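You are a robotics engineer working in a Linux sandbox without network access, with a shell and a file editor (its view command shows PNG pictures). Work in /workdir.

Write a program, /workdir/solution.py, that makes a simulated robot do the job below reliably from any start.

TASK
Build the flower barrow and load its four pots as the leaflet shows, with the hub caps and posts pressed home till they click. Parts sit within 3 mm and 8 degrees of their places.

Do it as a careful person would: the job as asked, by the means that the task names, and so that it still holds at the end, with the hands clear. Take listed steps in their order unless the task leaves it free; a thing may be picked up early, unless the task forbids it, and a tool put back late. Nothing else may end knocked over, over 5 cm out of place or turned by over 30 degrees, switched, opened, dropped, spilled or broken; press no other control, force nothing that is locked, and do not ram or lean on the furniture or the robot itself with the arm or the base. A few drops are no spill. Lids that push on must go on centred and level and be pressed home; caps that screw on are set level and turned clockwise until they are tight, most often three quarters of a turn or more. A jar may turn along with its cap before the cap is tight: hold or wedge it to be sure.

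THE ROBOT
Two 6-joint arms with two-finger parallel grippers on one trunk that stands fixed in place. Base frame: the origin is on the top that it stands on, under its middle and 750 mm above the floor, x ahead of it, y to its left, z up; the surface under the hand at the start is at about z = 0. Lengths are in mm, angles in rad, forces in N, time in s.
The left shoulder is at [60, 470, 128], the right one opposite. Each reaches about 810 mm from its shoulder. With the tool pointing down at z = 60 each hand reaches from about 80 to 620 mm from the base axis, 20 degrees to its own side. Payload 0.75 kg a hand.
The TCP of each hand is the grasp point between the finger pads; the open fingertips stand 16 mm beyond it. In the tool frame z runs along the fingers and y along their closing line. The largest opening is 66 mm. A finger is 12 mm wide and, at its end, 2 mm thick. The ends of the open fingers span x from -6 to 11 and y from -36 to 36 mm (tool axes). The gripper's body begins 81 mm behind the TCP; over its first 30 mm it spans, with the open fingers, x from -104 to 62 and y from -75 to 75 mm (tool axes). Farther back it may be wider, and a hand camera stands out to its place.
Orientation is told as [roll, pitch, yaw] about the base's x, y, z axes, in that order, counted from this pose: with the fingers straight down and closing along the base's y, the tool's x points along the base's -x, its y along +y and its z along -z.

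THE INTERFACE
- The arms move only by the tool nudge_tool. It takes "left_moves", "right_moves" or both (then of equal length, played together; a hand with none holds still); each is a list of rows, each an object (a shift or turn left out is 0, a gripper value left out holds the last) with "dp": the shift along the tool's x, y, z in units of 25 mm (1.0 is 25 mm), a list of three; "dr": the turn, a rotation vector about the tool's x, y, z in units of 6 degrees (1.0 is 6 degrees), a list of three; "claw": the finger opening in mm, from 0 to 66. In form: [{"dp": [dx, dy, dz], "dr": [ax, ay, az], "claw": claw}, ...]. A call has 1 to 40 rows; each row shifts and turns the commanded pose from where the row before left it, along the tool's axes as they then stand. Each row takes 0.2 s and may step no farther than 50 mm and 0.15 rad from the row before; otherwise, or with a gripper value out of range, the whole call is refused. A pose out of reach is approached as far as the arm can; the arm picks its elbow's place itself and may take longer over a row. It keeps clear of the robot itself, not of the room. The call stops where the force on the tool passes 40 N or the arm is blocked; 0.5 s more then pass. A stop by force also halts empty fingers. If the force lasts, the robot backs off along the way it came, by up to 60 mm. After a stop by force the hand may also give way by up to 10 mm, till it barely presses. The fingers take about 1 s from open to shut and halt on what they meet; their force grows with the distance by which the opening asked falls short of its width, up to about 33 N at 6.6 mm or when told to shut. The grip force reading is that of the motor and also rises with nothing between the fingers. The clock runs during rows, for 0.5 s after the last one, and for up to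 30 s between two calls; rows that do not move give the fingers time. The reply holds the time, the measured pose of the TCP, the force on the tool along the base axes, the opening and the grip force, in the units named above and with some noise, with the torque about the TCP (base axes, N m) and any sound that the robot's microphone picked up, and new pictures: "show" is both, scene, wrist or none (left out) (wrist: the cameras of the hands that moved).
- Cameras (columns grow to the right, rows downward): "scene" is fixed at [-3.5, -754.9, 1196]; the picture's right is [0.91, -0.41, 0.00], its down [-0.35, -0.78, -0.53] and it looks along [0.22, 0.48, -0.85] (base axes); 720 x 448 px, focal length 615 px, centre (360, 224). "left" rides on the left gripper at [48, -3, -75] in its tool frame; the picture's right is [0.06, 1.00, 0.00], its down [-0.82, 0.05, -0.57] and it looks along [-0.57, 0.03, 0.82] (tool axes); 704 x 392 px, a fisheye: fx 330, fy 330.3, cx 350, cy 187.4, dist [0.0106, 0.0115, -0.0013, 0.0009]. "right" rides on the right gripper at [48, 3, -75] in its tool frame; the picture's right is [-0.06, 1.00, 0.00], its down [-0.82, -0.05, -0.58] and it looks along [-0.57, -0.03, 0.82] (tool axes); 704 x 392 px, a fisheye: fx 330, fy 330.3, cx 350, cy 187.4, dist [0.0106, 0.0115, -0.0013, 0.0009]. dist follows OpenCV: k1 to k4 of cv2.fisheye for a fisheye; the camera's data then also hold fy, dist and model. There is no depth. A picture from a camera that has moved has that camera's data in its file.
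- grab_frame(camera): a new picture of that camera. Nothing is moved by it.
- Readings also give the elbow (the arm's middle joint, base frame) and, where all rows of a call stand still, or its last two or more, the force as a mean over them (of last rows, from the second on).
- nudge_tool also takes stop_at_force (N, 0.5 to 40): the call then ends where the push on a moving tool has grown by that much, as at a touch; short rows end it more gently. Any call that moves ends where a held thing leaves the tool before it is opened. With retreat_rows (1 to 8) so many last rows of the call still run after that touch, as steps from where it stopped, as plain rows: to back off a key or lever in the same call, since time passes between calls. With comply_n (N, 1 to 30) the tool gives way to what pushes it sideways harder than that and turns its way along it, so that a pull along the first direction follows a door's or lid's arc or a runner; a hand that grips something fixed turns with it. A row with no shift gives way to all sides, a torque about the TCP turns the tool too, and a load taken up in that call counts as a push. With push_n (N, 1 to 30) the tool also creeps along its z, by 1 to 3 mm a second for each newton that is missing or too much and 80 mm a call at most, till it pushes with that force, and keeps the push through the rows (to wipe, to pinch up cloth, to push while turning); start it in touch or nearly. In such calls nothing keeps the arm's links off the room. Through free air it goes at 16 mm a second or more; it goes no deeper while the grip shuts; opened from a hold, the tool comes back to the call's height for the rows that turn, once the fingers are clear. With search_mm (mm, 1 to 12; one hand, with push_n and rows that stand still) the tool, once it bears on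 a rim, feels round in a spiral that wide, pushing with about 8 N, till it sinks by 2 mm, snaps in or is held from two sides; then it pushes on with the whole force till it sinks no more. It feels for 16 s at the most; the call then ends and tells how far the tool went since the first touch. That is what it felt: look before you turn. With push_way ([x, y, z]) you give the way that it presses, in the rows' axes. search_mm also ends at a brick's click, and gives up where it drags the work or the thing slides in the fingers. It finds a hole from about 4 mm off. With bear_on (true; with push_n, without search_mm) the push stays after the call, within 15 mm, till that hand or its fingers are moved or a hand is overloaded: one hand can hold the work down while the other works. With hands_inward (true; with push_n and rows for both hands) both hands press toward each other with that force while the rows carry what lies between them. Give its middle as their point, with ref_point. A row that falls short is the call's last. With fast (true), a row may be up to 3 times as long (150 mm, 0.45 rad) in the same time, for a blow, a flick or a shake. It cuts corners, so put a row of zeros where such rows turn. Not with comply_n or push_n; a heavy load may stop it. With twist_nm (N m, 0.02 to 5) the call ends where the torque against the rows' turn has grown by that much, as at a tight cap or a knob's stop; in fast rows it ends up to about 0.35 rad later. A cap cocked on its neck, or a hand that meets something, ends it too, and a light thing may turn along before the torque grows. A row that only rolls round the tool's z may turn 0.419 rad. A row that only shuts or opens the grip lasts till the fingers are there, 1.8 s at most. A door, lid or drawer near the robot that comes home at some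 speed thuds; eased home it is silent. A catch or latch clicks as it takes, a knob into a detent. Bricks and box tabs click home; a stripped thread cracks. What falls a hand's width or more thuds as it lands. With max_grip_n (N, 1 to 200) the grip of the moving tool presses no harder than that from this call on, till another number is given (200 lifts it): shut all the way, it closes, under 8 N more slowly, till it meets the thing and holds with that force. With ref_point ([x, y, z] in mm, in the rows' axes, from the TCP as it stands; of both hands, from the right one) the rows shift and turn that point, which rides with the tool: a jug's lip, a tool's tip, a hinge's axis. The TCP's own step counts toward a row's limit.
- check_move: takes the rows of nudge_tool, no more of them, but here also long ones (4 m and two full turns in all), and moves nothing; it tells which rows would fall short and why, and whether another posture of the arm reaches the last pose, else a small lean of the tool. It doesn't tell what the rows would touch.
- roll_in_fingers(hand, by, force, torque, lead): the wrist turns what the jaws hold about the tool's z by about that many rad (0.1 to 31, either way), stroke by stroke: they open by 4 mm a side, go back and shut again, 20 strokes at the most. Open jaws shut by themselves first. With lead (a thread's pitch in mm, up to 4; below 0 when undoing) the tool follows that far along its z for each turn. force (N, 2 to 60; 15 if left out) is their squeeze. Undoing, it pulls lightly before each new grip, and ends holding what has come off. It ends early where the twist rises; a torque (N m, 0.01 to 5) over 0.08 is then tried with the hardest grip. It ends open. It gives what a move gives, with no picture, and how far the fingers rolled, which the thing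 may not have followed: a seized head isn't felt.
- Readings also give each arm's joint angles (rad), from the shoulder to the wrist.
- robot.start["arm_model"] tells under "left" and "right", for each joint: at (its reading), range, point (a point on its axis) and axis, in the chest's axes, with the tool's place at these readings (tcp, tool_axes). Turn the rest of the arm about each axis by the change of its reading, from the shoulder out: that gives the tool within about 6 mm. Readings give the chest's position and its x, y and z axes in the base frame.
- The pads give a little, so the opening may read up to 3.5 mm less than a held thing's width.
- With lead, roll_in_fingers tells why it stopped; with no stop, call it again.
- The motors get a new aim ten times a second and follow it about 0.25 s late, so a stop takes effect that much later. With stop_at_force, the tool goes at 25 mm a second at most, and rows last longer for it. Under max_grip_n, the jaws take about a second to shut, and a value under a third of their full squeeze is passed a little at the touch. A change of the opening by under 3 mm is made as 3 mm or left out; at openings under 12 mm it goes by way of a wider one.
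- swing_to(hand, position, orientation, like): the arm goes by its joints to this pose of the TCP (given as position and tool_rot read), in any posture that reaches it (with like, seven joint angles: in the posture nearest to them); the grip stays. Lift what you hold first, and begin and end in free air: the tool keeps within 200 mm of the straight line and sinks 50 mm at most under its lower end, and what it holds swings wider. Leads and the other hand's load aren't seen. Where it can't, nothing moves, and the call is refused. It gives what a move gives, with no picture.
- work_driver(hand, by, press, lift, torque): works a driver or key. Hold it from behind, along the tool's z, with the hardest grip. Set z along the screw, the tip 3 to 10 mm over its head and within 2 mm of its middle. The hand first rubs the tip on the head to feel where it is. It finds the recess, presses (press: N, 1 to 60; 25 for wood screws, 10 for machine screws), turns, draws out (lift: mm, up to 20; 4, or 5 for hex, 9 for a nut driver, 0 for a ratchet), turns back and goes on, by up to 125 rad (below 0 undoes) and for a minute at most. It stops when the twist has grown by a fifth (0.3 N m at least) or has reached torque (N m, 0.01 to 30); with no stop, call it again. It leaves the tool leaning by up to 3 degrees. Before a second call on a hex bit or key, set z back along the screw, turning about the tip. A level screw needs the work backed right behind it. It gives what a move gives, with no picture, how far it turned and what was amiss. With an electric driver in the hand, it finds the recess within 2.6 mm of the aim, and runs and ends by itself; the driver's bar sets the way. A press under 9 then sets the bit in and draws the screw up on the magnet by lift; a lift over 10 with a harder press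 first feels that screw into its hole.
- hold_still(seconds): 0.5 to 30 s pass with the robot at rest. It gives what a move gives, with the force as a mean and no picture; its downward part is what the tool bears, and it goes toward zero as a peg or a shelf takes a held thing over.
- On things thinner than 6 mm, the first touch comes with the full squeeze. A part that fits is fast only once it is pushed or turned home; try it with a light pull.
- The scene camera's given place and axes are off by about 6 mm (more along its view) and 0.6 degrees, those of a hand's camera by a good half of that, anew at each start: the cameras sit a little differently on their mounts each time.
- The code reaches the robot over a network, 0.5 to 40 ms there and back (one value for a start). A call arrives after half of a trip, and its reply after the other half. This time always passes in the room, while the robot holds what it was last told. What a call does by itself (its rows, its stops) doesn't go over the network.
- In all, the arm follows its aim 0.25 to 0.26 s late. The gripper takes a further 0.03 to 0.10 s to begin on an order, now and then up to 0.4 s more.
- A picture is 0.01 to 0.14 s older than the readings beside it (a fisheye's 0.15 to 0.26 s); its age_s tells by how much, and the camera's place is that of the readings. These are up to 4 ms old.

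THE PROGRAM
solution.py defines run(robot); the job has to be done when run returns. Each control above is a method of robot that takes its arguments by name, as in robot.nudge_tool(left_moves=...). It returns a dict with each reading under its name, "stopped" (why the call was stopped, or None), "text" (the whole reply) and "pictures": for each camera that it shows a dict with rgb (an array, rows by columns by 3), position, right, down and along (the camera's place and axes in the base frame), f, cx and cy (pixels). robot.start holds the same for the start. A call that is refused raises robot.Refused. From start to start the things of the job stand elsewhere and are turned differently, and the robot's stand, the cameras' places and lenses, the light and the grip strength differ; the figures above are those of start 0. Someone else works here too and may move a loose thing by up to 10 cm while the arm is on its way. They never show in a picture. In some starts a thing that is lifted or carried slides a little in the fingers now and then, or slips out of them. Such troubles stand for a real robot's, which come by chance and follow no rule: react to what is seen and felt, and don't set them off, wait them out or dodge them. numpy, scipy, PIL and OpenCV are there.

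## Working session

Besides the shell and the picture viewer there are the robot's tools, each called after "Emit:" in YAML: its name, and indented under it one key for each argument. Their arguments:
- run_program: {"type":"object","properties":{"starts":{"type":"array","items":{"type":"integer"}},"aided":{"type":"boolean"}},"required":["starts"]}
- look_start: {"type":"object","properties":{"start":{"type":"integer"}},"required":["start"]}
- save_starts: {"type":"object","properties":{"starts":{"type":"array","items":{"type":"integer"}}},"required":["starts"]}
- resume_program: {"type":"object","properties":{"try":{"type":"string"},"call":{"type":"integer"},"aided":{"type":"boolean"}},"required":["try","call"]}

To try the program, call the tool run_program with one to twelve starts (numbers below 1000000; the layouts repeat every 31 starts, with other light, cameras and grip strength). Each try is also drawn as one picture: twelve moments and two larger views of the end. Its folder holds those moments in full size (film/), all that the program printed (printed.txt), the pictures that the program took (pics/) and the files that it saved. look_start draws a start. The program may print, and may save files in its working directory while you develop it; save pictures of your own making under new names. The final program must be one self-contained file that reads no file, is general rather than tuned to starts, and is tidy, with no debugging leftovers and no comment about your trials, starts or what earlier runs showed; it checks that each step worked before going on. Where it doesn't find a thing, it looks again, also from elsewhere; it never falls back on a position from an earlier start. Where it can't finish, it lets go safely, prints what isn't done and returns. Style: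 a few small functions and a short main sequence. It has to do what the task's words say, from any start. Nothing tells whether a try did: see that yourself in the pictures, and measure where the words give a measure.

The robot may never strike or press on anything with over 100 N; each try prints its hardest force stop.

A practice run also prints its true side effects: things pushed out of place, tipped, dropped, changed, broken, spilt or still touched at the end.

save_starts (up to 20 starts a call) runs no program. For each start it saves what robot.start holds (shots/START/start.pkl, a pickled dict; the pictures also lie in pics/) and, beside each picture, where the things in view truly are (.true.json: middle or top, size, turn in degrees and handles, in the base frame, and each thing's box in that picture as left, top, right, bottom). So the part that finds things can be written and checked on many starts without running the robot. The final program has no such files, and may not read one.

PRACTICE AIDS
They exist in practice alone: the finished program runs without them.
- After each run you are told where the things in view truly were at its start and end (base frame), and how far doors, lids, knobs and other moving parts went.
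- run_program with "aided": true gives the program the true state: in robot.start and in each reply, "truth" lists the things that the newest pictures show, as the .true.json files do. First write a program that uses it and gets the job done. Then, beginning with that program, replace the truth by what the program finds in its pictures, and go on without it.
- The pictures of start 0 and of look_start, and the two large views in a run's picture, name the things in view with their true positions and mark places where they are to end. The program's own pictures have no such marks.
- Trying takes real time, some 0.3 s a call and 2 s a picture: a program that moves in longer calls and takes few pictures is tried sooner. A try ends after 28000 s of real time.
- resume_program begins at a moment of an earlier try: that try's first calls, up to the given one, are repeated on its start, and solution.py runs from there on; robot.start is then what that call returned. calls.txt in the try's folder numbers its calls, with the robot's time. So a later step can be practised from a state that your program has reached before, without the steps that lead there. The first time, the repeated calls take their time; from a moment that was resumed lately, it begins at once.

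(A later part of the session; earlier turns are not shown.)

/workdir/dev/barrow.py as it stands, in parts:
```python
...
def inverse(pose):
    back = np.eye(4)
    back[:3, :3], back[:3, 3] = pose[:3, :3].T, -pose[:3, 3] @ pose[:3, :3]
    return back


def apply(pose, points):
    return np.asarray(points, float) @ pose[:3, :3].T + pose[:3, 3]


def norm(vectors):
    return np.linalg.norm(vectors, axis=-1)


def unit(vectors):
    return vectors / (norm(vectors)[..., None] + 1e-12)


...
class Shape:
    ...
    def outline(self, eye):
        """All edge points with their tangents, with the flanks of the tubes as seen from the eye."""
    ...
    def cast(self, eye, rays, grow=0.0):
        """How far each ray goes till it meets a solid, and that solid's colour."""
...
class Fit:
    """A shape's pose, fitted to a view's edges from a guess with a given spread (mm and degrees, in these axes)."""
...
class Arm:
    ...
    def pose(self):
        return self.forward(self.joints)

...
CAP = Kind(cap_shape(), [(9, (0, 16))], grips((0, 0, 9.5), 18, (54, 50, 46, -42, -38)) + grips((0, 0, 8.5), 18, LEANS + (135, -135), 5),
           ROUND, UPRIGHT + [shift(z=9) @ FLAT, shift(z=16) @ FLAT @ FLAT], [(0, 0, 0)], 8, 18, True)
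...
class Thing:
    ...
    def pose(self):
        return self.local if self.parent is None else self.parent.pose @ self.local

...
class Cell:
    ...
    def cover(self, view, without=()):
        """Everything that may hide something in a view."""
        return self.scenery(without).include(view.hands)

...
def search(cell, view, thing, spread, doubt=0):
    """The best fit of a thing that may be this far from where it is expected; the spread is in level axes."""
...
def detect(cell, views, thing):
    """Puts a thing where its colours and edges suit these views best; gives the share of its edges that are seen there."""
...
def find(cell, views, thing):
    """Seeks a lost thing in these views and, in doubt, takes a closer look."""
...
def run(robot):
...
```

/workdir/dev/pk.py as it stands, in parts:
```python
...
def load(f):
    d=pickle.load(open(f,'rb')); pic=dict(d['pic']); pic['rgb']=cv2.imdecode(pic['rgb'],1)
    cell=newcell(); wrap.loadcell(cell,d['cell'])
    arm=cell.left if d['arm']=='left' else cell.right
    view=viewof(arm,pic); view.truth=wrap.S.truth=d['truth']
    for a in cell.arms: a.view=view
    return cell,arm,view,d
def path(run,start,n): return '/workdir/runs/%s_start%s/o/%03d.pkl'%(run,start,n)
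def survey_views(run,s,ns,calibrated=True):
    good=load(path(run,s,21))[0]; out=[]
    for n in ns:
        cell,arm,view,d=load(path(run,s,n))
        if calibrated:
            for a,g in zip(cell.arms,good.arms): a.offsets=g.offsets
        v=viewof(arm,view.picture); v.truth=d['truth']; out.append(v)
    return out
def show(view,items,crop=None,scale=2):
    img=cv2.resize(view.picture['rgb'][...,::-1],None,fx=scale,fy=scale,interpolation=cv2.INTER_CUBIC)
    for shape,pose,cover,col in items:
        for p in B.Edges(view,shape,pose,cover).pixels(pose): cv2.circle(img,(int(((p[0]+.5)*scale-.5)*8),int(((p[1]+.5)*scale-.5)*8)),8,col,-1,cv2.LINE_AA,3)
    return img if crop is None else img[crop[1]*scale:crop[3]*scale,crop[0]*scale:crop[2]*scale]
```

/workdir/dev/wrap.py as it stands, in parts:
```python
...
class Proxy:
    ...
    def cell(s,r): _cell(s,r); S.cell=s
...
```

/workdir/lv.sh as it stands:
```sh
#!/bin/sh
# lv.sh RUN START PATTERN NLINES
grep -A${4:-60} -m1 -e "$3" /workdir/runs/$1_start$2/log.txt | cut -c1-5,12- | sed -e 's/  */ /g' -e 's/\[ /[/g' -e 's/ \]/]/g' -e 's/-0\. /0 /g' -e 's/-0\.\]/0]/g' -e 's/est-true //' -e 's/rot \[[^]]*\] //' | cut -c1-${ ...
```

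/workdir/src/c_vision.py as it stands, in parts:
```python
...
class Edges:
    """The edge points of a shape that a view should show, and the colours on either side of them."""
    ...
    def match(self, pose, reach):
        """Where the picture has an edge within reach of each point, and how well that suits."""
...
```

View /workdir/start0/pics/000_scene.png

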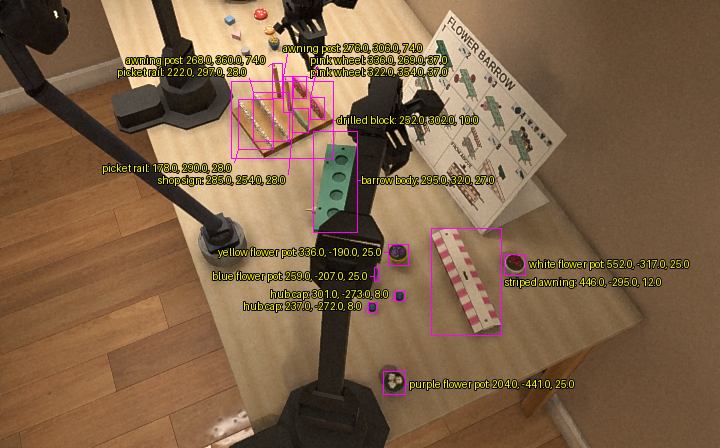

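```bash
cd /workdir/dev; cat > t1.py <<'E'
from pk import *
c,arm,v,d=load(path('012',50,97))
for t in c.things: print(t.name,getattr(t.parent,'name',None),t.lost,t.pose[:3,3])
print(v.pose[:3,3],arm.width,arm.mate.width)
for name in ('cap 1','body'):
    t=c[name]; cover=c.cover(v,[t])
    eye=B.apply(B.inverse(t.pose),v.pose[:3,3]); pts,tan=t.kind.shape.outline(eye)
    rays=B.unit(pts-eye); dep=B.norm(pts-eye)
    dd,col=cover.cast(v.pose[:3,3],rays@t.pose[:3,:3].T,0.8)
    print(name,len(pts),np.percentile(dd,[0,25,50,75]),np.percentile(dep,[0,50,100]),np.bincount(col))
    print(len(B.Edges(v,t.kind.shape,t.pose,cover).points))
E
python t1.py; cd ..; ./lv.sh 012 50 "LOOK #95" 40 220
```

```text
body None False [300.1 -16.5   1.9]
block None False [269.5 213.7   1. ]
awning None False [ 119.9 -190.1    0. ]
leaflet None False [524.2 -38.6   0. ]
white pot None False [  78.8 -294.2   -0.7]
blue pot None False [ 325.3 -309.5   -0.3]
yellow pot None False [ 467.2 -200.5   -1.5]
purple pot None False [ 192.3 -364.4   -0.1]
cap 1 right False [ 329.7 -102.4   31.3]
cap 2 None False [ 298.3 -508.1   -0.5]
wheel 1 body False [333.4 -87.3  31.4]
wheel 2 body False [370.   18.1  31.6]
rail 1 block False [195.  219.9  21.7]
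rail 2 block False [239.8 216.2  21.3]
post 1 block False [294.6 211.7  20.8]
post 2 block False [299.1 266.5  20.5]
sign block False [290.4 159.9  21.1]
foot None False [ 60. 470.   0.]
foot None False [  60. -470.    0.]
stand None False [0. 0. 0.]
[ 371.6 -143.9  109. ] 16.7 0.0
cap 1 136 [82.4 94.8  nan  nan] [ 87.   96.3 106.9] [76  4  0  0  0  0  0  0  0  0  0  0  0  0  0 56]
60
body 1140 [ 75.2 179.5   nan   nan] [ 77.8 168.2 304.3] [726   0   0  11   0  72   0   0   0   0   0 287  16   0   0  28]
257
 429 LOOK #95 right
 429 sight_load cap 1 q 0.71 n 48 moved [-0.4 -0.6 0 -0.7 0.4 0.7] [[-5.5 0.4 0] yaw 0.1 tilt 90.6/90]
 429 search body q 0.84 n 233 moved [-0.3 0.1 -0.2 -0.2 -0.1 -0.2] [[-3.4 0.2 2.1] yaw -0.6 tilt 0.4/0]
 429 -> look True offsets [0.5 -0.5 12.4]
 430 move r 1 to [325.2 -109.2 30.1] err [0.7 -0.1 -0.3] F [-3. -1.4 1.7] w 16.7 
 431 move r 5 to [326.7 -104.9 30.1] err [-0.4 -0.5 0.8] F [-2.4 -6.4 -3.8] w 16.7 push [1.7 4.7 0.]
 431 offsets [0.3 -0.8 6.6]
 432 move r 13 to [326.7 -104.9 30.1] err [0.3 -0.2 1.] F [-0.7 -2.6 -2.7] w 16.7 push [1.7 4.7 0.]
 432 offsets [-0.3 -1.1 6.1]
 432 look
 433 LOOK #96 right
 433 sight_load cap 1 q 0.73 n 48 moved [0.1 0.2 0.1 -0.1 0. 0.5] [[-5.7 0.2 -0.4] yaw -1.1 tilt 90.4/90]
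 433 search body q 0.83 n 226 moved [0.2 -0.1 -0.1 0. -0.1 0.4] [[-4.4 -0.8 2.] yaw -0.2 tilt 0.4/0]
 433 -> look True offsets [-0.3 -1.3 7.1]
 434 move r 1 to [327. -105.1 31.3] err [0 0. 0.1] F [-1. 0. -0.8] w 16.7 
 435 move r 2 to [324.8 -111.6 31.5] err [-0.4 0.6 0.7] F [2.5 2.4 -1.6] w 16.7 
 435 -> peck False offsets [0.3 -2.1 13.4]
 435 peck
 436 move r 1 to [323.3 -115.7 29.6] err [-1.1 0.5 -0.2] F [0.3 0. 0.7] w 16.7 
 437 move r 1 to [324.5 -112.4 29.6] err [-0.3 0.4 -0.5] F [-1.6 -2. 1.2] w 16.7 
 438 move r 1 to [325.4 -109.6 29.6] err [1.2 0.3 0.3] F [-2. -1.8 1.1] w 16.7 
 438 look
 439 LOOK #97 right
 439 sight_load cap 1 q 0.05 n 3 moved [0.5 -0.4 1.6 0.1 0 0.1] [[-6. 0.5 0.7] yaw -1.7 tilt 90.1/89]
 439 search body q 0.05 n 13 moved [0.7 -0.5 0.3 0 0.1 -0.4] [[-1. 0. 2.3] yaw -1.2 tilt 0.7/0]
 439 -> look False offsets [-1.5 0.1 10.9]
 440 move r 1 to [326.1 -107.7 29.6] err [0.5 -0.3 0.5] F [-1.4 -1.9 0.8] w 16.7 
 441 move r 5 to [327.5 -103.8 29.5] err [-1. 0.1 -0.1] F [-1. -5.1 -5.5] w 16.7 push [1.6 4.7 0.]
 441 offsets [1. 0.7 5.9]
 442 move r 13 to [327.5 -103.8 29.5] err [-0.9 2.3 -0.5] F [2.3 2.2 -4.2] w 16.7 push [1.6 4.7 0.]
 442 offsets [1.6 1.1 3.9]
 442 look
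 443 LOOK #98 right
 443 sight_load cap 1 q 0.05 n 3 moved [0.6 -0.3 1.6 0. 0. 0.2] [[-6.3 0.1 0.6] yaw -1.9 tilt 90.5/90]
 443 search body q 0.03 n 8 moved [0.2 -0.4 0.4 0.1 0 -0.7] [[2.1 -1. 2.3] yaw -2.1 tilt 0.8/0]
 443 -> look False offsets [1.6 1.1 3.9]
 443 -> peck True offsets [1.6 1.1 3.9]
 443 -> insert None offsets [1.6 1.1 3.9]
 443 push_home 1
 444 move r 3 to [328.2 -97.7 29.1] err [0 -1.3 -0.7] F [-4.4 -9.5 -0.8] w 16.7 push [3.2 9.4 0.]
 444 offsets [0.9 1.7 1.]
numpy/lib/_function_base_impl.py:4671: RuntimeWarning: invalid value encountered in subtract
  diff_b_a = subtract(b, a)
```

```bash
cd /workdir/dev; cat tint.py; cat > t1.py <<'E'
from pk import *
ims=[]
for n in (96,97):
    c,arm,v,d=load(path('012',50,n))
    rgb=v.rgb
    t=c['body']; f=B.search(c,v,t,B.NUDGED); print(f.quality,f.count, rgb.mean((0,1)), v.picture.get('age_s'))
    im=show(v,[(t.kind.shape,t.pose,c.cover(v,[t]),(0,0,255)),(B.CAP.shape,c['cap 1'].pose,c.cover(v,[c['cap 1']]),(0,255,255))],scale=1)
    tt=np.dstack([v.tints[B.BLUE],v.tints[B.GREEN],v.tints[B.PINK]])*255
    ims.append(np.hstack([im,tt.astype(np.uint8)]))
cv2.imwrite('/workdir/v/a.png',np.vstack(ims))
E
python t1.py
```

```text
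from pk import *
import sys
COL={B.WOOD:(150,190,220),B.WHITE:(255,255,255),B.GREY:(128,128,128),B.TAN:(0,120,230),B.GREEN:(120,255,0),B.MOSS:(0,100,0),B.PINK:(150,0,255),B.BLUE:(255,60,0),B.PURPLE:(255,0,160),B.YELLOW:(0,255,255)}
out=[]
for a in sys.argv[1:]:
    r,n=a.split(':'); cell,arm,v,d=load(path(*r.split('_'),int(n)))
    t=sum(v.tints[c][...,None]*np.array(k) for c,k in COL.items())
    out.append(np.vstack([v.rgb[...,::-1],t]).astype(np.uint8))
cv2.imwrite('/workdir/v/a.png',cv2.resize(np.hstack(out),None,fx=min(1,1900/704/len(out)),fy=min(1,1900/704/len(out)),interpolation=cv2.INTER_AREA))
0.8339483394833949 226 [116.4  97.6  75.3] 0.181
0.05058365758754864 13 [122.9 102.6  79.2] 0.182
```

View /workdir/v/a.png

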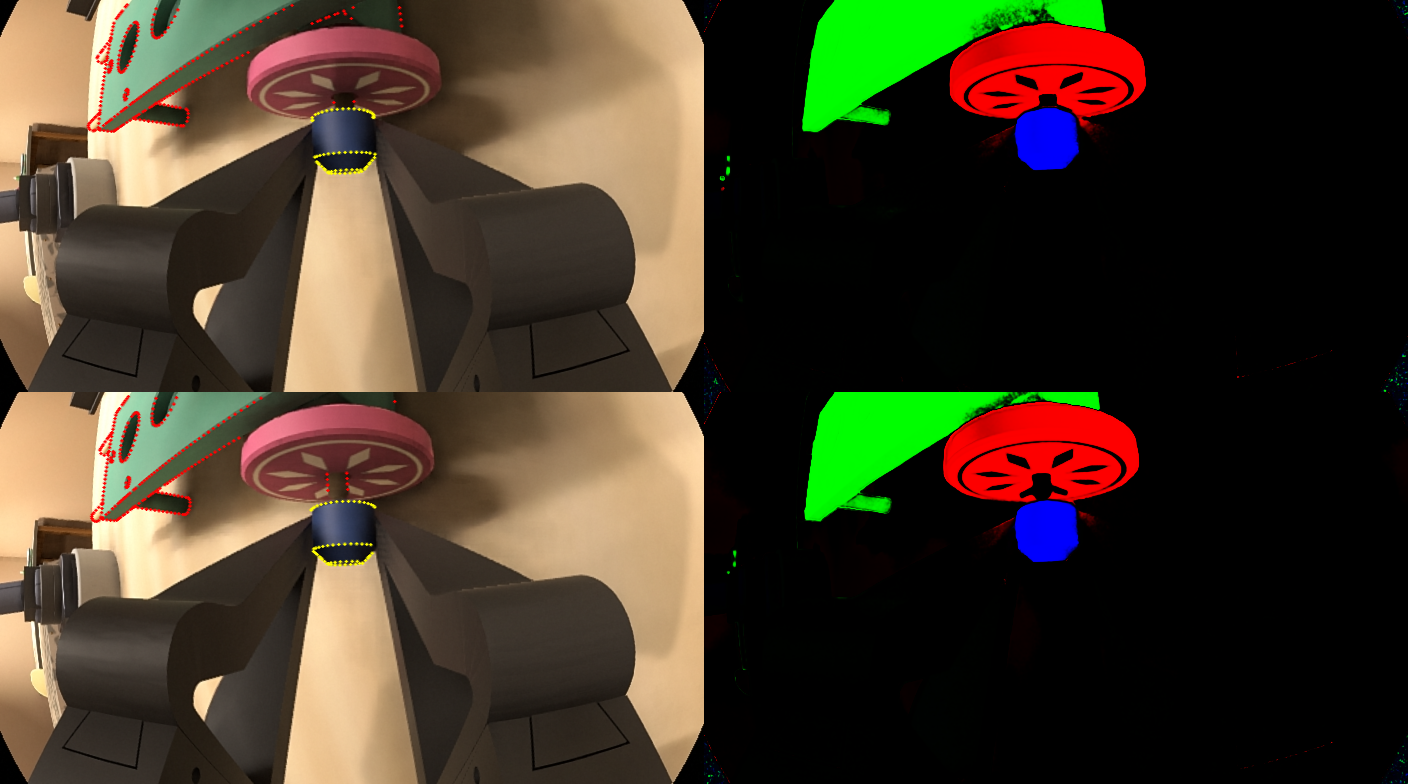

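```bash
cd /workdir/dev; cat > t1.py <<'E'
from pk import *
for n in (96,97):
    c,arm,v,d=load(path('012',50,n))
    t=c['body']; e=B.Edges(v,t.kind.shape,t.pose,c.cover(v,[t]))
    F,w=e.match(t.pose,3); print(n,len(w),(w>0).sum(), np.bincount(e.sides.ravel()), [ (k,np.isnan(x).sum(),x.dtype) for k,x in v.tints.items()][:3])
    for r in ((3,),(3,2),(8,5,3,2)):
        f=B.Fit(v,t.kind.shape,t.pose,B.NUDGED,c.cover(v,[t]),r); print(r,f.quality,f.count,wrap.six(B.inverse(t.pose)@f.pose))
    R=t.pose[:3,:3]; print(abs(R@R.T-np.eye(3)).max(), abs(v.pose[:3,:3]@v.pose[:3,:3].T-np.eye(3)).max())
    R=c['cap 1'].pose[:3,:3]; print(abs(R@R.T-np.eye(3)).max())
print(cv2.__version__)
E
python t1.py
```

```text
96 271 266 [119  42   0   0   0   0   0   0   0 381] [(2, np.int64(0), dtype('float64')), (3, np.int64(0), dtype('float64')), (4, np.int64(0), dtype('float64'))]
(3,) 0.8302583025830258 225 [ 0.5 -0.5 -0.4  0.1 -0.   0.3]
(3, 2) 0.8081180811808119 219 [ 0.6 -0.5 -0.3  0.   0.   0.3]
(8, 5, 3, 2) 0.8 220 [ 0.4 -0.5 -0.3  0.   0.   0.3]
0.0010703565395316916 5.435856572728965e-16
0.002534294401587367
97 257 248 [186  16   0   0   0   0   0   0   0 312] [(2, np.int64(0), dtype('float64')), (3, np.int64(0), dtype('float64')), (4, np.int64(0), dtype('float64'))]
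(3,) 0.8249027237354085 212 [-0.3  0.2  0.2  0.  -0.1 -0.1]
(3, 2) 0.8326848249027238 214 [-0.4  0.2  0.2  0.  -0.1 -0.1]
(8, 5, 3, 2) 0.8416988416988417 218 [-0.3  0.2  0.2  0.  -0.1 -0.1]
0.020132615655479857 3.4353869356743387e-16
0.04557911343256782
4.12.0
```

```bash
cd /workdir; for s in runs/012_start*; do echo $s; cat $s/printed.txt | cut -c1-420; done; cat dev/det2.py; grep -n "out of reach" -B12 runs/012_start52/log.txt | cut -c1-250 | head -40
```

```text
runs/012_start31
EXC Trouble("the wheel 1 isn't where it was") | jobs 0 [] calls 291 looks 76 t 758 real 1865 cpu 168
pecks w-w+w+
troubles ["127:wheel 1 isn't home", "203:wheel 1 isn't home", '232:e is no way to fit the wheel 1', '261:e is no way to fit the wheel 1', "274:wheel 1 isn't where it was", "291:wheel 1 isn't where it was"]
runs/012_start32
EXC Trouble('there is no way to fit the cap 1') | jobs 2 ['wheel 2'] calls 264 looks 60 t 742 real 1975 cpu 177
pecks w+w+c-c-c+
troubles ['211:left arm was stopped in row 5 (left hand): the force on ', '238:e is no way to fit the cap 1', '246:e is no way to fit the cap 1', '252:e is no way to fit the cap 1', '258:e is no way to fit the cap 1', '264:e is no way to fit the cap 1']
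runs/012_start33
EXC Trouble("the cap 1 isn't where it was") | jobs 2 ['wheel 2'] calls 374 looks 87 t 1036 real 2110 cpu 171
pecks w-w+w+w+c+
troubles ["147:wheel 1 isn't home", '250:e is no way to fit the cap 1', '260:e is no way to fit the cap 1', "317:cap 1 isn't home", "332:cap 1 can't be moved", "361:cap 1 isn't where it was", "374:cap 1 isn't where it was"]
runs/012_start35
runs/012_start36
EXC Trouble("the cap 1 can't be moved") | jobs 2 ['wheel 2'] calls 240 looks 50 t 678 real 1918 cpu 279
pecks w+w+
troubles ["203:cap 1 can't be moved", "212:cap 1 can't be moved", '219:e is no way to fit the cap 1', '226:e is no way to fit the cap 1', '233:e is no way to fit the cap 1', "240:cap 1 can't be moved"]
runs/012_start38
WATCHDOG
runs/012_start41
EXC Trouble("the body can't be found") | jobs 0 [] calls 295 looks 99 t 911 real 1974 cpu 171
pecks w+
troubles ["97:wheel 1 isn't home", '126:left arm was stopped in row 6 (left hand): the arm was b', '151:left arm was stopped in row 8 (left hand): the arm was b', '171:left arm was stopped in row 13 (left hand): the held thi', "235:body can't be found", "295:body can't be found"]
runs/012_start43
EXC Trouble('there is no way to fit the cap 1') | jobs 2 ['wheel 2'] calls 445 looks 98 t 1144 real 2337 cpu 171
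pecks w+w-w-w-w+c-c-c-c-c+
troubles ["210:wheel 2 isn't home", '247:e is no way to fit the cap 1', "354:cap 1 isn't home", "363:cap 1 can't be moved", "406:cap 1 isn't home", '436:e is no way to fit the cap 1', '445:e is no way to fit the cap 1']
runs/012_start45
runs/012_start50
WATCHDOG
runs/012_start52
EXC Trouble("the fingers didn't close on the cap 1") | jobs 2 ['wheel 2'] calls 340 looks 66 t 947 real 1973 cpu 172
pecks w-w+w+w+
troubles ['70:left arm was stopped in row 6 (left hand): the held thin', "149:wheel 1 isn't home", "260:fingers didn't close on the cap 1", "282:fingers didn't close on the cap 1", '291:e is no way to fit the cap 1', '299:e is no way to fit the cap 1', "319:fingers didn't close on the cap 1", "340:fingers didn't close on the cap 1"]
runs/012_start55
WATCHDOG
from pk import *
import sys,time
np.set_printoptions(precision=0,suppress=True)
name=sys.argv[1]; ims=[]
for s in [int(a) for a in sys.argv[2:]]:
    views=survey_views('011',s,range(3,9)); cell=load(path('011',s,9))[0]; wrap.S.truth=[x for v in views for x in v.truth]
    t=cell[name]; T=t.pose.copy(); t.homes=[]; best=None
    for i,v in enumerate(views):
        t.lost=True
        for score,t.parent,t.local in B.guesses(cell,v,t):
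            t.lost=False; d0=B.apart(t.pose,T); f=B.search(cell,v,t,B.ROUGH)
            if score>.5 and d0<60 or f.quality>.4: print(s,i,'like %.2f d0 %.0f d %.0f yaw %.0f tilt %.0f q %.2f n %d dist %.0f'%(score,d0,B.apart(f.pose,T),np.degrees(B.heading(B.inverse(T)@f.pose)),np.degrees(np.arccos(f.pose[2,2])),f.quality,f.count,B.apart(v.pose,T)))
            if d0<25 and (best is None or score>best[0]):
                c=np.clip(v.project(T[:3,3]+[0,0,20]).astype(int),45,[659,347]); best=(score,np.vstack([show(v,it,(c[0]-45,c[1]-45,c[0]+45,c[1]+45),4) for it in ([],[(t.kind.shape,f.pose,cell.cover(v,[t]),(0,0,255))])]))
    if best: ims.append(best[1])
if ims: cv2.imwrite('/workdir/v/a.png',np.hstack(ims))
477- 246  709.1     search body q 0.89 n 180 moved [-0.3 -0.   0.1  0.1  0.   0. ]  [est-true [-2.4  0.4 -0.6] yaw 0.2 tilt 0.4/0]
478- 246  709.1     search wheel 2 q 0.55 n 90 moved [ 1.8 -3.2  4.4  1.4 -0.9 -0. ]  [est-true [-1.5 -3.  -1.8] yaw -2.7 tilt 91.9/90]
479- 246  709.1     -> seated True
480- 246  709.1 === JOB cap 1 real 1799s cpu 155s
481- 246  709.1 do_job cap 1
482- 247  716.0   move l 12 to [246.5 420.  279. ] err [-1.1  1.1  1.2] rot [ 0.1 -0.4  0.1] F [ 1.9 -1.  -0.1] w 14.3 
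483- 247  716.0   take_hold right cap 1 [-1.8 -6.6 18.8] 18
484- 248  718.1     claw r 66 -> 65.8 F [1.4 1.1 1. ]
485- 249  724.4     move r 25 to [ 212.  -422.5   42. ] err [ 2.1 -2.5 -0.2] rot [0. 1. 0.] F [ 0.6 -0.5  0.9] w 65.8 
486- 250  725.5     LOOK #58 right
487- 250  725.5     search cap 1 q 0.91 n 69 moved [-1.4  0.7 -0.   0.2  0.2  0.2]  [est-true [-0.5  1.3 -0.9] yaw -67.1 tilt 0.5/0]
488- 251  727.3     claw r 36 -> 35.8 F [ 1.1 -0.4  1.5]
489: 252  728.8     !! None right hand out of reach, approached as far as the arm can: row 4 (row 4: the arm would meet the robot's body; short by 6.0 mm and 0.0 rad)
490- 252  728.8     move r 4 to [ 193.5 -391.7   25.9] err [  8.5 -13.9   6. ] rot [-0.1  0.8 -0.2] F [ 1.2 -1.3  1.5] w 35.8 
491- 253  730.5     move r 2 to [ 193.5 -391.7   25.9] err [  6.8 -13.1   5.3] rot [-0.2  0.2 -0.2] F [ 1.4 -0.7  1.2] w 35.8 
492: 254  731.8     !! None right hand out of reach, approached as far as the arm can: row 3 (row 3: the arm would meet the robot's body; short by 8.0 mm and 0.0 rad)
493- 254  731.8     move r 3 to [ 188.5 -382.7    8.6] err [ 12.6 -23.9  18.5] rot [ 0.1  0.5 -0.5] F [ 0.2 -0.4  1. ] w 35.8 
494: 255  733.3     !! None right hand out of reach, approached as far as the arm can: row 4 (row 4: the arm would meet the robot's body; short by 6.0 mm and 0.0 rad)
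--
513- 269  764.3       detect body q 0.87 [250.8   0.8   0.7] on   [est-true [-2.9  0.   0.8] yaw 0.1 tilt 0.3/0]
514- 269  764.3       -> found [250.8   0.8   0.7]  [est-true [-2.9  0.   0.8] yaw 0.1 tilt 0.3/0]
515- 269  764.3     find cap 1
516- 269  764.3       detect cap 1 q 0.89 [ 182.2 -384.5   -0.4] on   [est-true [-6.8 -0.5 -0.4] yaw 28.0 tilt 0.1/0]
517- 269  764.3       -> found [ 182.2 -384.5   -0.4]  [est-true [-6.8 -0.5 -0.4] yaw 28.0 tilt 0.1/0]
518- 269  764.3 === JOB cap 1 real 1840s cpu 157s
519- 269  764.3 do_job cap 1
520- 269  764.3   take_hold right cap 1 [-1.8 -6.6 18.8] 18
521- 271  778.3     move r 45 to [ 207.8 -422.5   42.7] err [-3.2  4.6 -2.7] rot [-0.3 -0.9 -0.8] F [1.3 0.1 0.6] w 66.1 
522- 272  779.4     LOOK #60 right
523- 272  779.4     search cap 1 q 0.90 n 73 moved [ 5.  -4.2 -0.4  0.2  0.2 -0.2]  [est-true [-0.3  0.5 -0.8] yaw -62.2 tilt 0.2/0]
524- 273  781.4     claw r 36 -> 36.1 F [1.2 0.2 0.9]
525: 274  782.9     !! None right hand out of reach, approached as far as the arm can: row 4 (row 4: the arm would meet the robot's body; short by 3.0 mm and 0.0 rad)
526- 274  782.9     move r 3 to [ 194.4 -391.9   26. ] err [-1.5 -1.7  1.4] rot [-0.2 -0.2  0.2] F [ 1.2 -1.5  0.2] w 36.1 
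527- 275  784.5     move r 1 to [ 194.4 -391.9   26. ] err [ 1.6 -0.7 -0.1] rot [ 0.2  0.1 -1.1] F [-3.5  0.9  1.2] w 36.1 
528: 276  785.6     !! None right hand out of reach, approached as far as the arm can: row 2 (row 2: the arm would meet the robot's body; short by 10.0 mm and 0.017 rad)
529- 276  785.6     move r 2 to [ 188.7 -383.5    8.7] err [ 7.2 -9.2 16.9] rot [ 0.1  0.2 -1.8] F [ 1.  -0.9  1.8] w 36.1 
530: 277  786.9     !! None right hand out of reach, approached as far as the arm can: row 3 (row 3: the arm would meet the robot's body; short by 4.0 mm and 0.0 rad)
531- 277  786.9     move r 2 to [ 188.7 -383.5    8.7] err [ 4.3 -9.1 18.9] rot [ 0.   0.  -2.1] F [ 1.5 -0.6  2. ] w 36.1 
532: 278  788.2     !! None right hand out of reach, approached as far as the arm can: row 3 (row 3: the arm would meet the robot's body; short by 6.0 mm and 0.017 rad)
--
```

```bash
cd /workdir/dev; cat > prof.py <<'E'
from pk import *
import cProfile,pstats,sys,time
def main():
    t0=time.process_time()
    views=survey_views('012',50,range(17,22)); cell=load(path('012',50,21))[0]
    print('views',time.process_time()-t0)
    for t in cell.things:
        if t.name in B.ON_TABLE: t.lost=True
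    wrap.S.truth=[x for v in views for x in v.truth]
    for n in B.ON_TABLE:
        t=cell[n]; t0=time.process_time()
        if n=='leaflet': B.find(cell,views,t); q=0
        else: q=B.detect(cell,views,t)
        print(n,'%.2f %.1fs'%(q,time.process_time()-t0),wrap.cmp(t))
cProfile.run('main()','/tmp/p'); pstats.Stats('/tmp/p').sort_stats('tottime').print_stats(18); pstats.Stats('/tmp/p').sort_stats('cumtime').print_stats(22)
E
grep -n "survey\|LOOK" ../runs/012_start50/log.txt | head -30 | tr '\n' ';' | tr -s ' '; python prof.py | cut -c1-150 | grep -v "^$"
```

```text
3: 3 4.6 LOOK #1 left;7: 6 9.6 LOOK #2 right;9: 6 9.6 survey body;11: 8 14.1 LOOK #3 right;17: 11 27.0 LOOK #4 left;20: 14 39.4 LOOK #5 left;23: 17 52.8 LOOK #6 left;28: 19 60.9 LOOK #7 left;33: 21 66.2 LOOK #8 left;38: 23 73.4 LOOK #9 left;43: 25 79.7 LOOK #10 left;48: 27 88.5 LOOK #11 left;54: 32 111.2 LOOK #12 right;59: 34 115.2 LOOK #13 right;64: 37 127.1 LOOK #14 right;69: 39 135.4 LOOK #15 right;74: 41 139.4 LOOK #16 right;79: 43 143.7 LOOK #17 right;84: 44 147.4 survey body,block,awning,leaflet,white pot,blue pot,yellow pot,purple pot,cap 1,cap 2 5;86: 46 153.6 LOOK #18 right;88: 48 158.4 LOOK #19 right;90: 50 161.5 LOOK #20 right;92: 52 168.2 LOOK #21 right;94: 54 171.8 LOOK #22 left;116: 56 177.1 LOOK #23 right;123: 58 197.5 LOOK #24 right;137: 62 242.7 LOOK #25 right;146: 69 255.6 LOOK #26 right;159: 77 272.6 LOOK #27 right;171: 86 297.9 LOOK #28 left;views 0.70595657
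body 0.94 2.3s  [est-true [-6.7 -1.5 -0.8] yaw 0.3 tilt 0.5/0]
block 1.00 2.7s 
awning 0.94 2.4s  [est-true [-8.9 -0.9  0.1] yaw 0.1 tilt 0.3/0]
leaflet 0.00 1.6s 
white pot 0.83 3.6s  [est-true [-11.3  -3.5  -0.9] yaw -12.5 tilt 0.7/0]
blue pot 0.71 3.4s  [est-true [-5.9  4.7 -0.3] yaw 33.7 tilt 0.2/0]
yellow pot 0.71 3.8s  [est-true [-7.9 -0.6  0. ] yaw 9.2 tilt 1.1/0]
purple pot 0.58 3.4s  [est-true [-8.2 -2.1 -0.8] yaw 64.3 tilt 0.7/0]
cap 1 0.98 4.2s  [est-true [-5.3  3.9 -0.3] yaw 64.3 tilt 0.3/0]
cap 2 0.92 4.2s  [est-true [-8.7 -1.1 -0.5] yaw 89.5 tilt 0.1/0]
Fri Dec 25 21:13:02 2026    /tmp/p
         5876750 function calls (5872662 primitive calls) in 21.736 seconds
   Ordered by: internal time
   List reduced from 353 to 18 due to restriction <18>
   ncalls  tottime  percall  cumtime  percall filename:lineno(function)
   453756    4.148    0.000    4.148    0.000 {method 'reduce' of 'numpy.ufunc' objects}
     3885    2.662    0.001    5.604    0.001 /workdir/dev/barrow.py:172(cast)
       86    2.483    0.029   11.713    0.136 /workdir/dev/barrow.py:1149(likely_places)
    16900    1.303    0.000    3.806    0.000 /workdir/dev/barrow.py:352(project)
     3885    1.135    0.000    1.135    0.000 {built-in method numpy._core._multiarray_umath.c_einsum}
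      863    1.012    0.001    1.012    0.001 {built-in method scipy.spatial._distance_pybind.cdist_euclidean}
      688    0.696    0.001    6.971    0.010 /workdir/dev/barrow.py:1121(likeness)
    37025    0.599    0.000    0.605    0.000 /workdir/dev/barrow.py:64(apply)
     6746    0.591    0.000    0.591    0.000 {remap}
   137000    0.575    0.000    0.575    0.000 /workdir/dev/barrow.py:350(<genexpr>)
     8535    0.479    0.000    0.479    0.000 {method 'nonzero' of 'numpy.ndarray' objects}
       12    0.384    0.032    0.570    0.047 /workdir/dev/barrow.py:320(tints_of)
      285    0.316    0.001    0.316    0.001 {dilate}
     2184    0.277    0.000    0.359    0.000 /workdir/dev/barrow.py:1114(placed)
       90    0.200    0.002    3.414    0.038 /workdir/dev/barrow.py:1099(evidence)
   322064    0.186    0.000    3.516    0.000 /workdir/dev/barrow.py:68(norm)
Fri Dec 25 21:13:02 2026    /tmp/p
         5876750 function calls (5872662 primitive calls) in 21.736 seconds
   Ordered by: cumulative time
   List reduced from 353 to 22 due to restriction <22>
   ncalls  tottime  percall  cumtime  percall filename:lineno(function)
        1    0.000    0.000   21.736   21.736 {built-in method builtins.exec}
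        1    0.000    0.000   21.736   21.736 <string>:1(<module>)
        1    0.000    0.000   21.736   21.736 /workdir/dev/prof.py:3(main)
        9    0.002    0.000   19.821    2.202 /workdir/dev/barrow.py:1178(detect)
       45    0.003    0.000   16.235    0.361 /workdir/dev/barrow.py:1166(guesses)
       86    2.483    0.029   11.713    0.136 /workdir/dev/barrow.py:1149(likely_places)
      688    0.696    0.001    6.971    0.010 /workdir/dev/barrow.py:1121(likeness)
     3885    2.662    0.001    5.604    0.001 /workdir/dev/barrow.py:172(cast)
   453756    4.148    0.000    4.148    0.000 {method 'reduce' of 'numpy.ufunc' objects}
    16900    1.303    0.000    3.806    0.000 /workdir/dev/barrow.py:352(project)
      200    0.004    0.000    3.583    0.018 /workdir/dev/barrow.py:1000(search)
   322064    0.186    0.000    3.516    0.000 /workdir/dev/barrow.py:68(norm)
      200    0.001    0.000    3.451    0.017 /workdir/dev/barrow.py:984(best_fit)
      400    0.002    0.000    3.449    0.009 /workdir/dev/barrow.py:986(fit)
      400    0.118    0.000    3.447    0.009 /workdir/dev/barrow.py:414(__init__)
       90    0.200    0.002    3.414    0.038 /workdir/dev/barrow.py:1099(evidence)
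       85    0.094    0.001    2.299    0.027 /workdir/dev/barrow.py:1084(portrait)
      590    0.068    0.000    1.870    0.003 /workdir/dev/barrow.py:372(__init__)
        1    0.000    0.000    1.196    1.196 /workdir/dev/barrow.py:1192(find)
     3885    1.135    0.000    1.135    0.000 {built-in method numpy._core._multiarray_umath.c_einsum}
```

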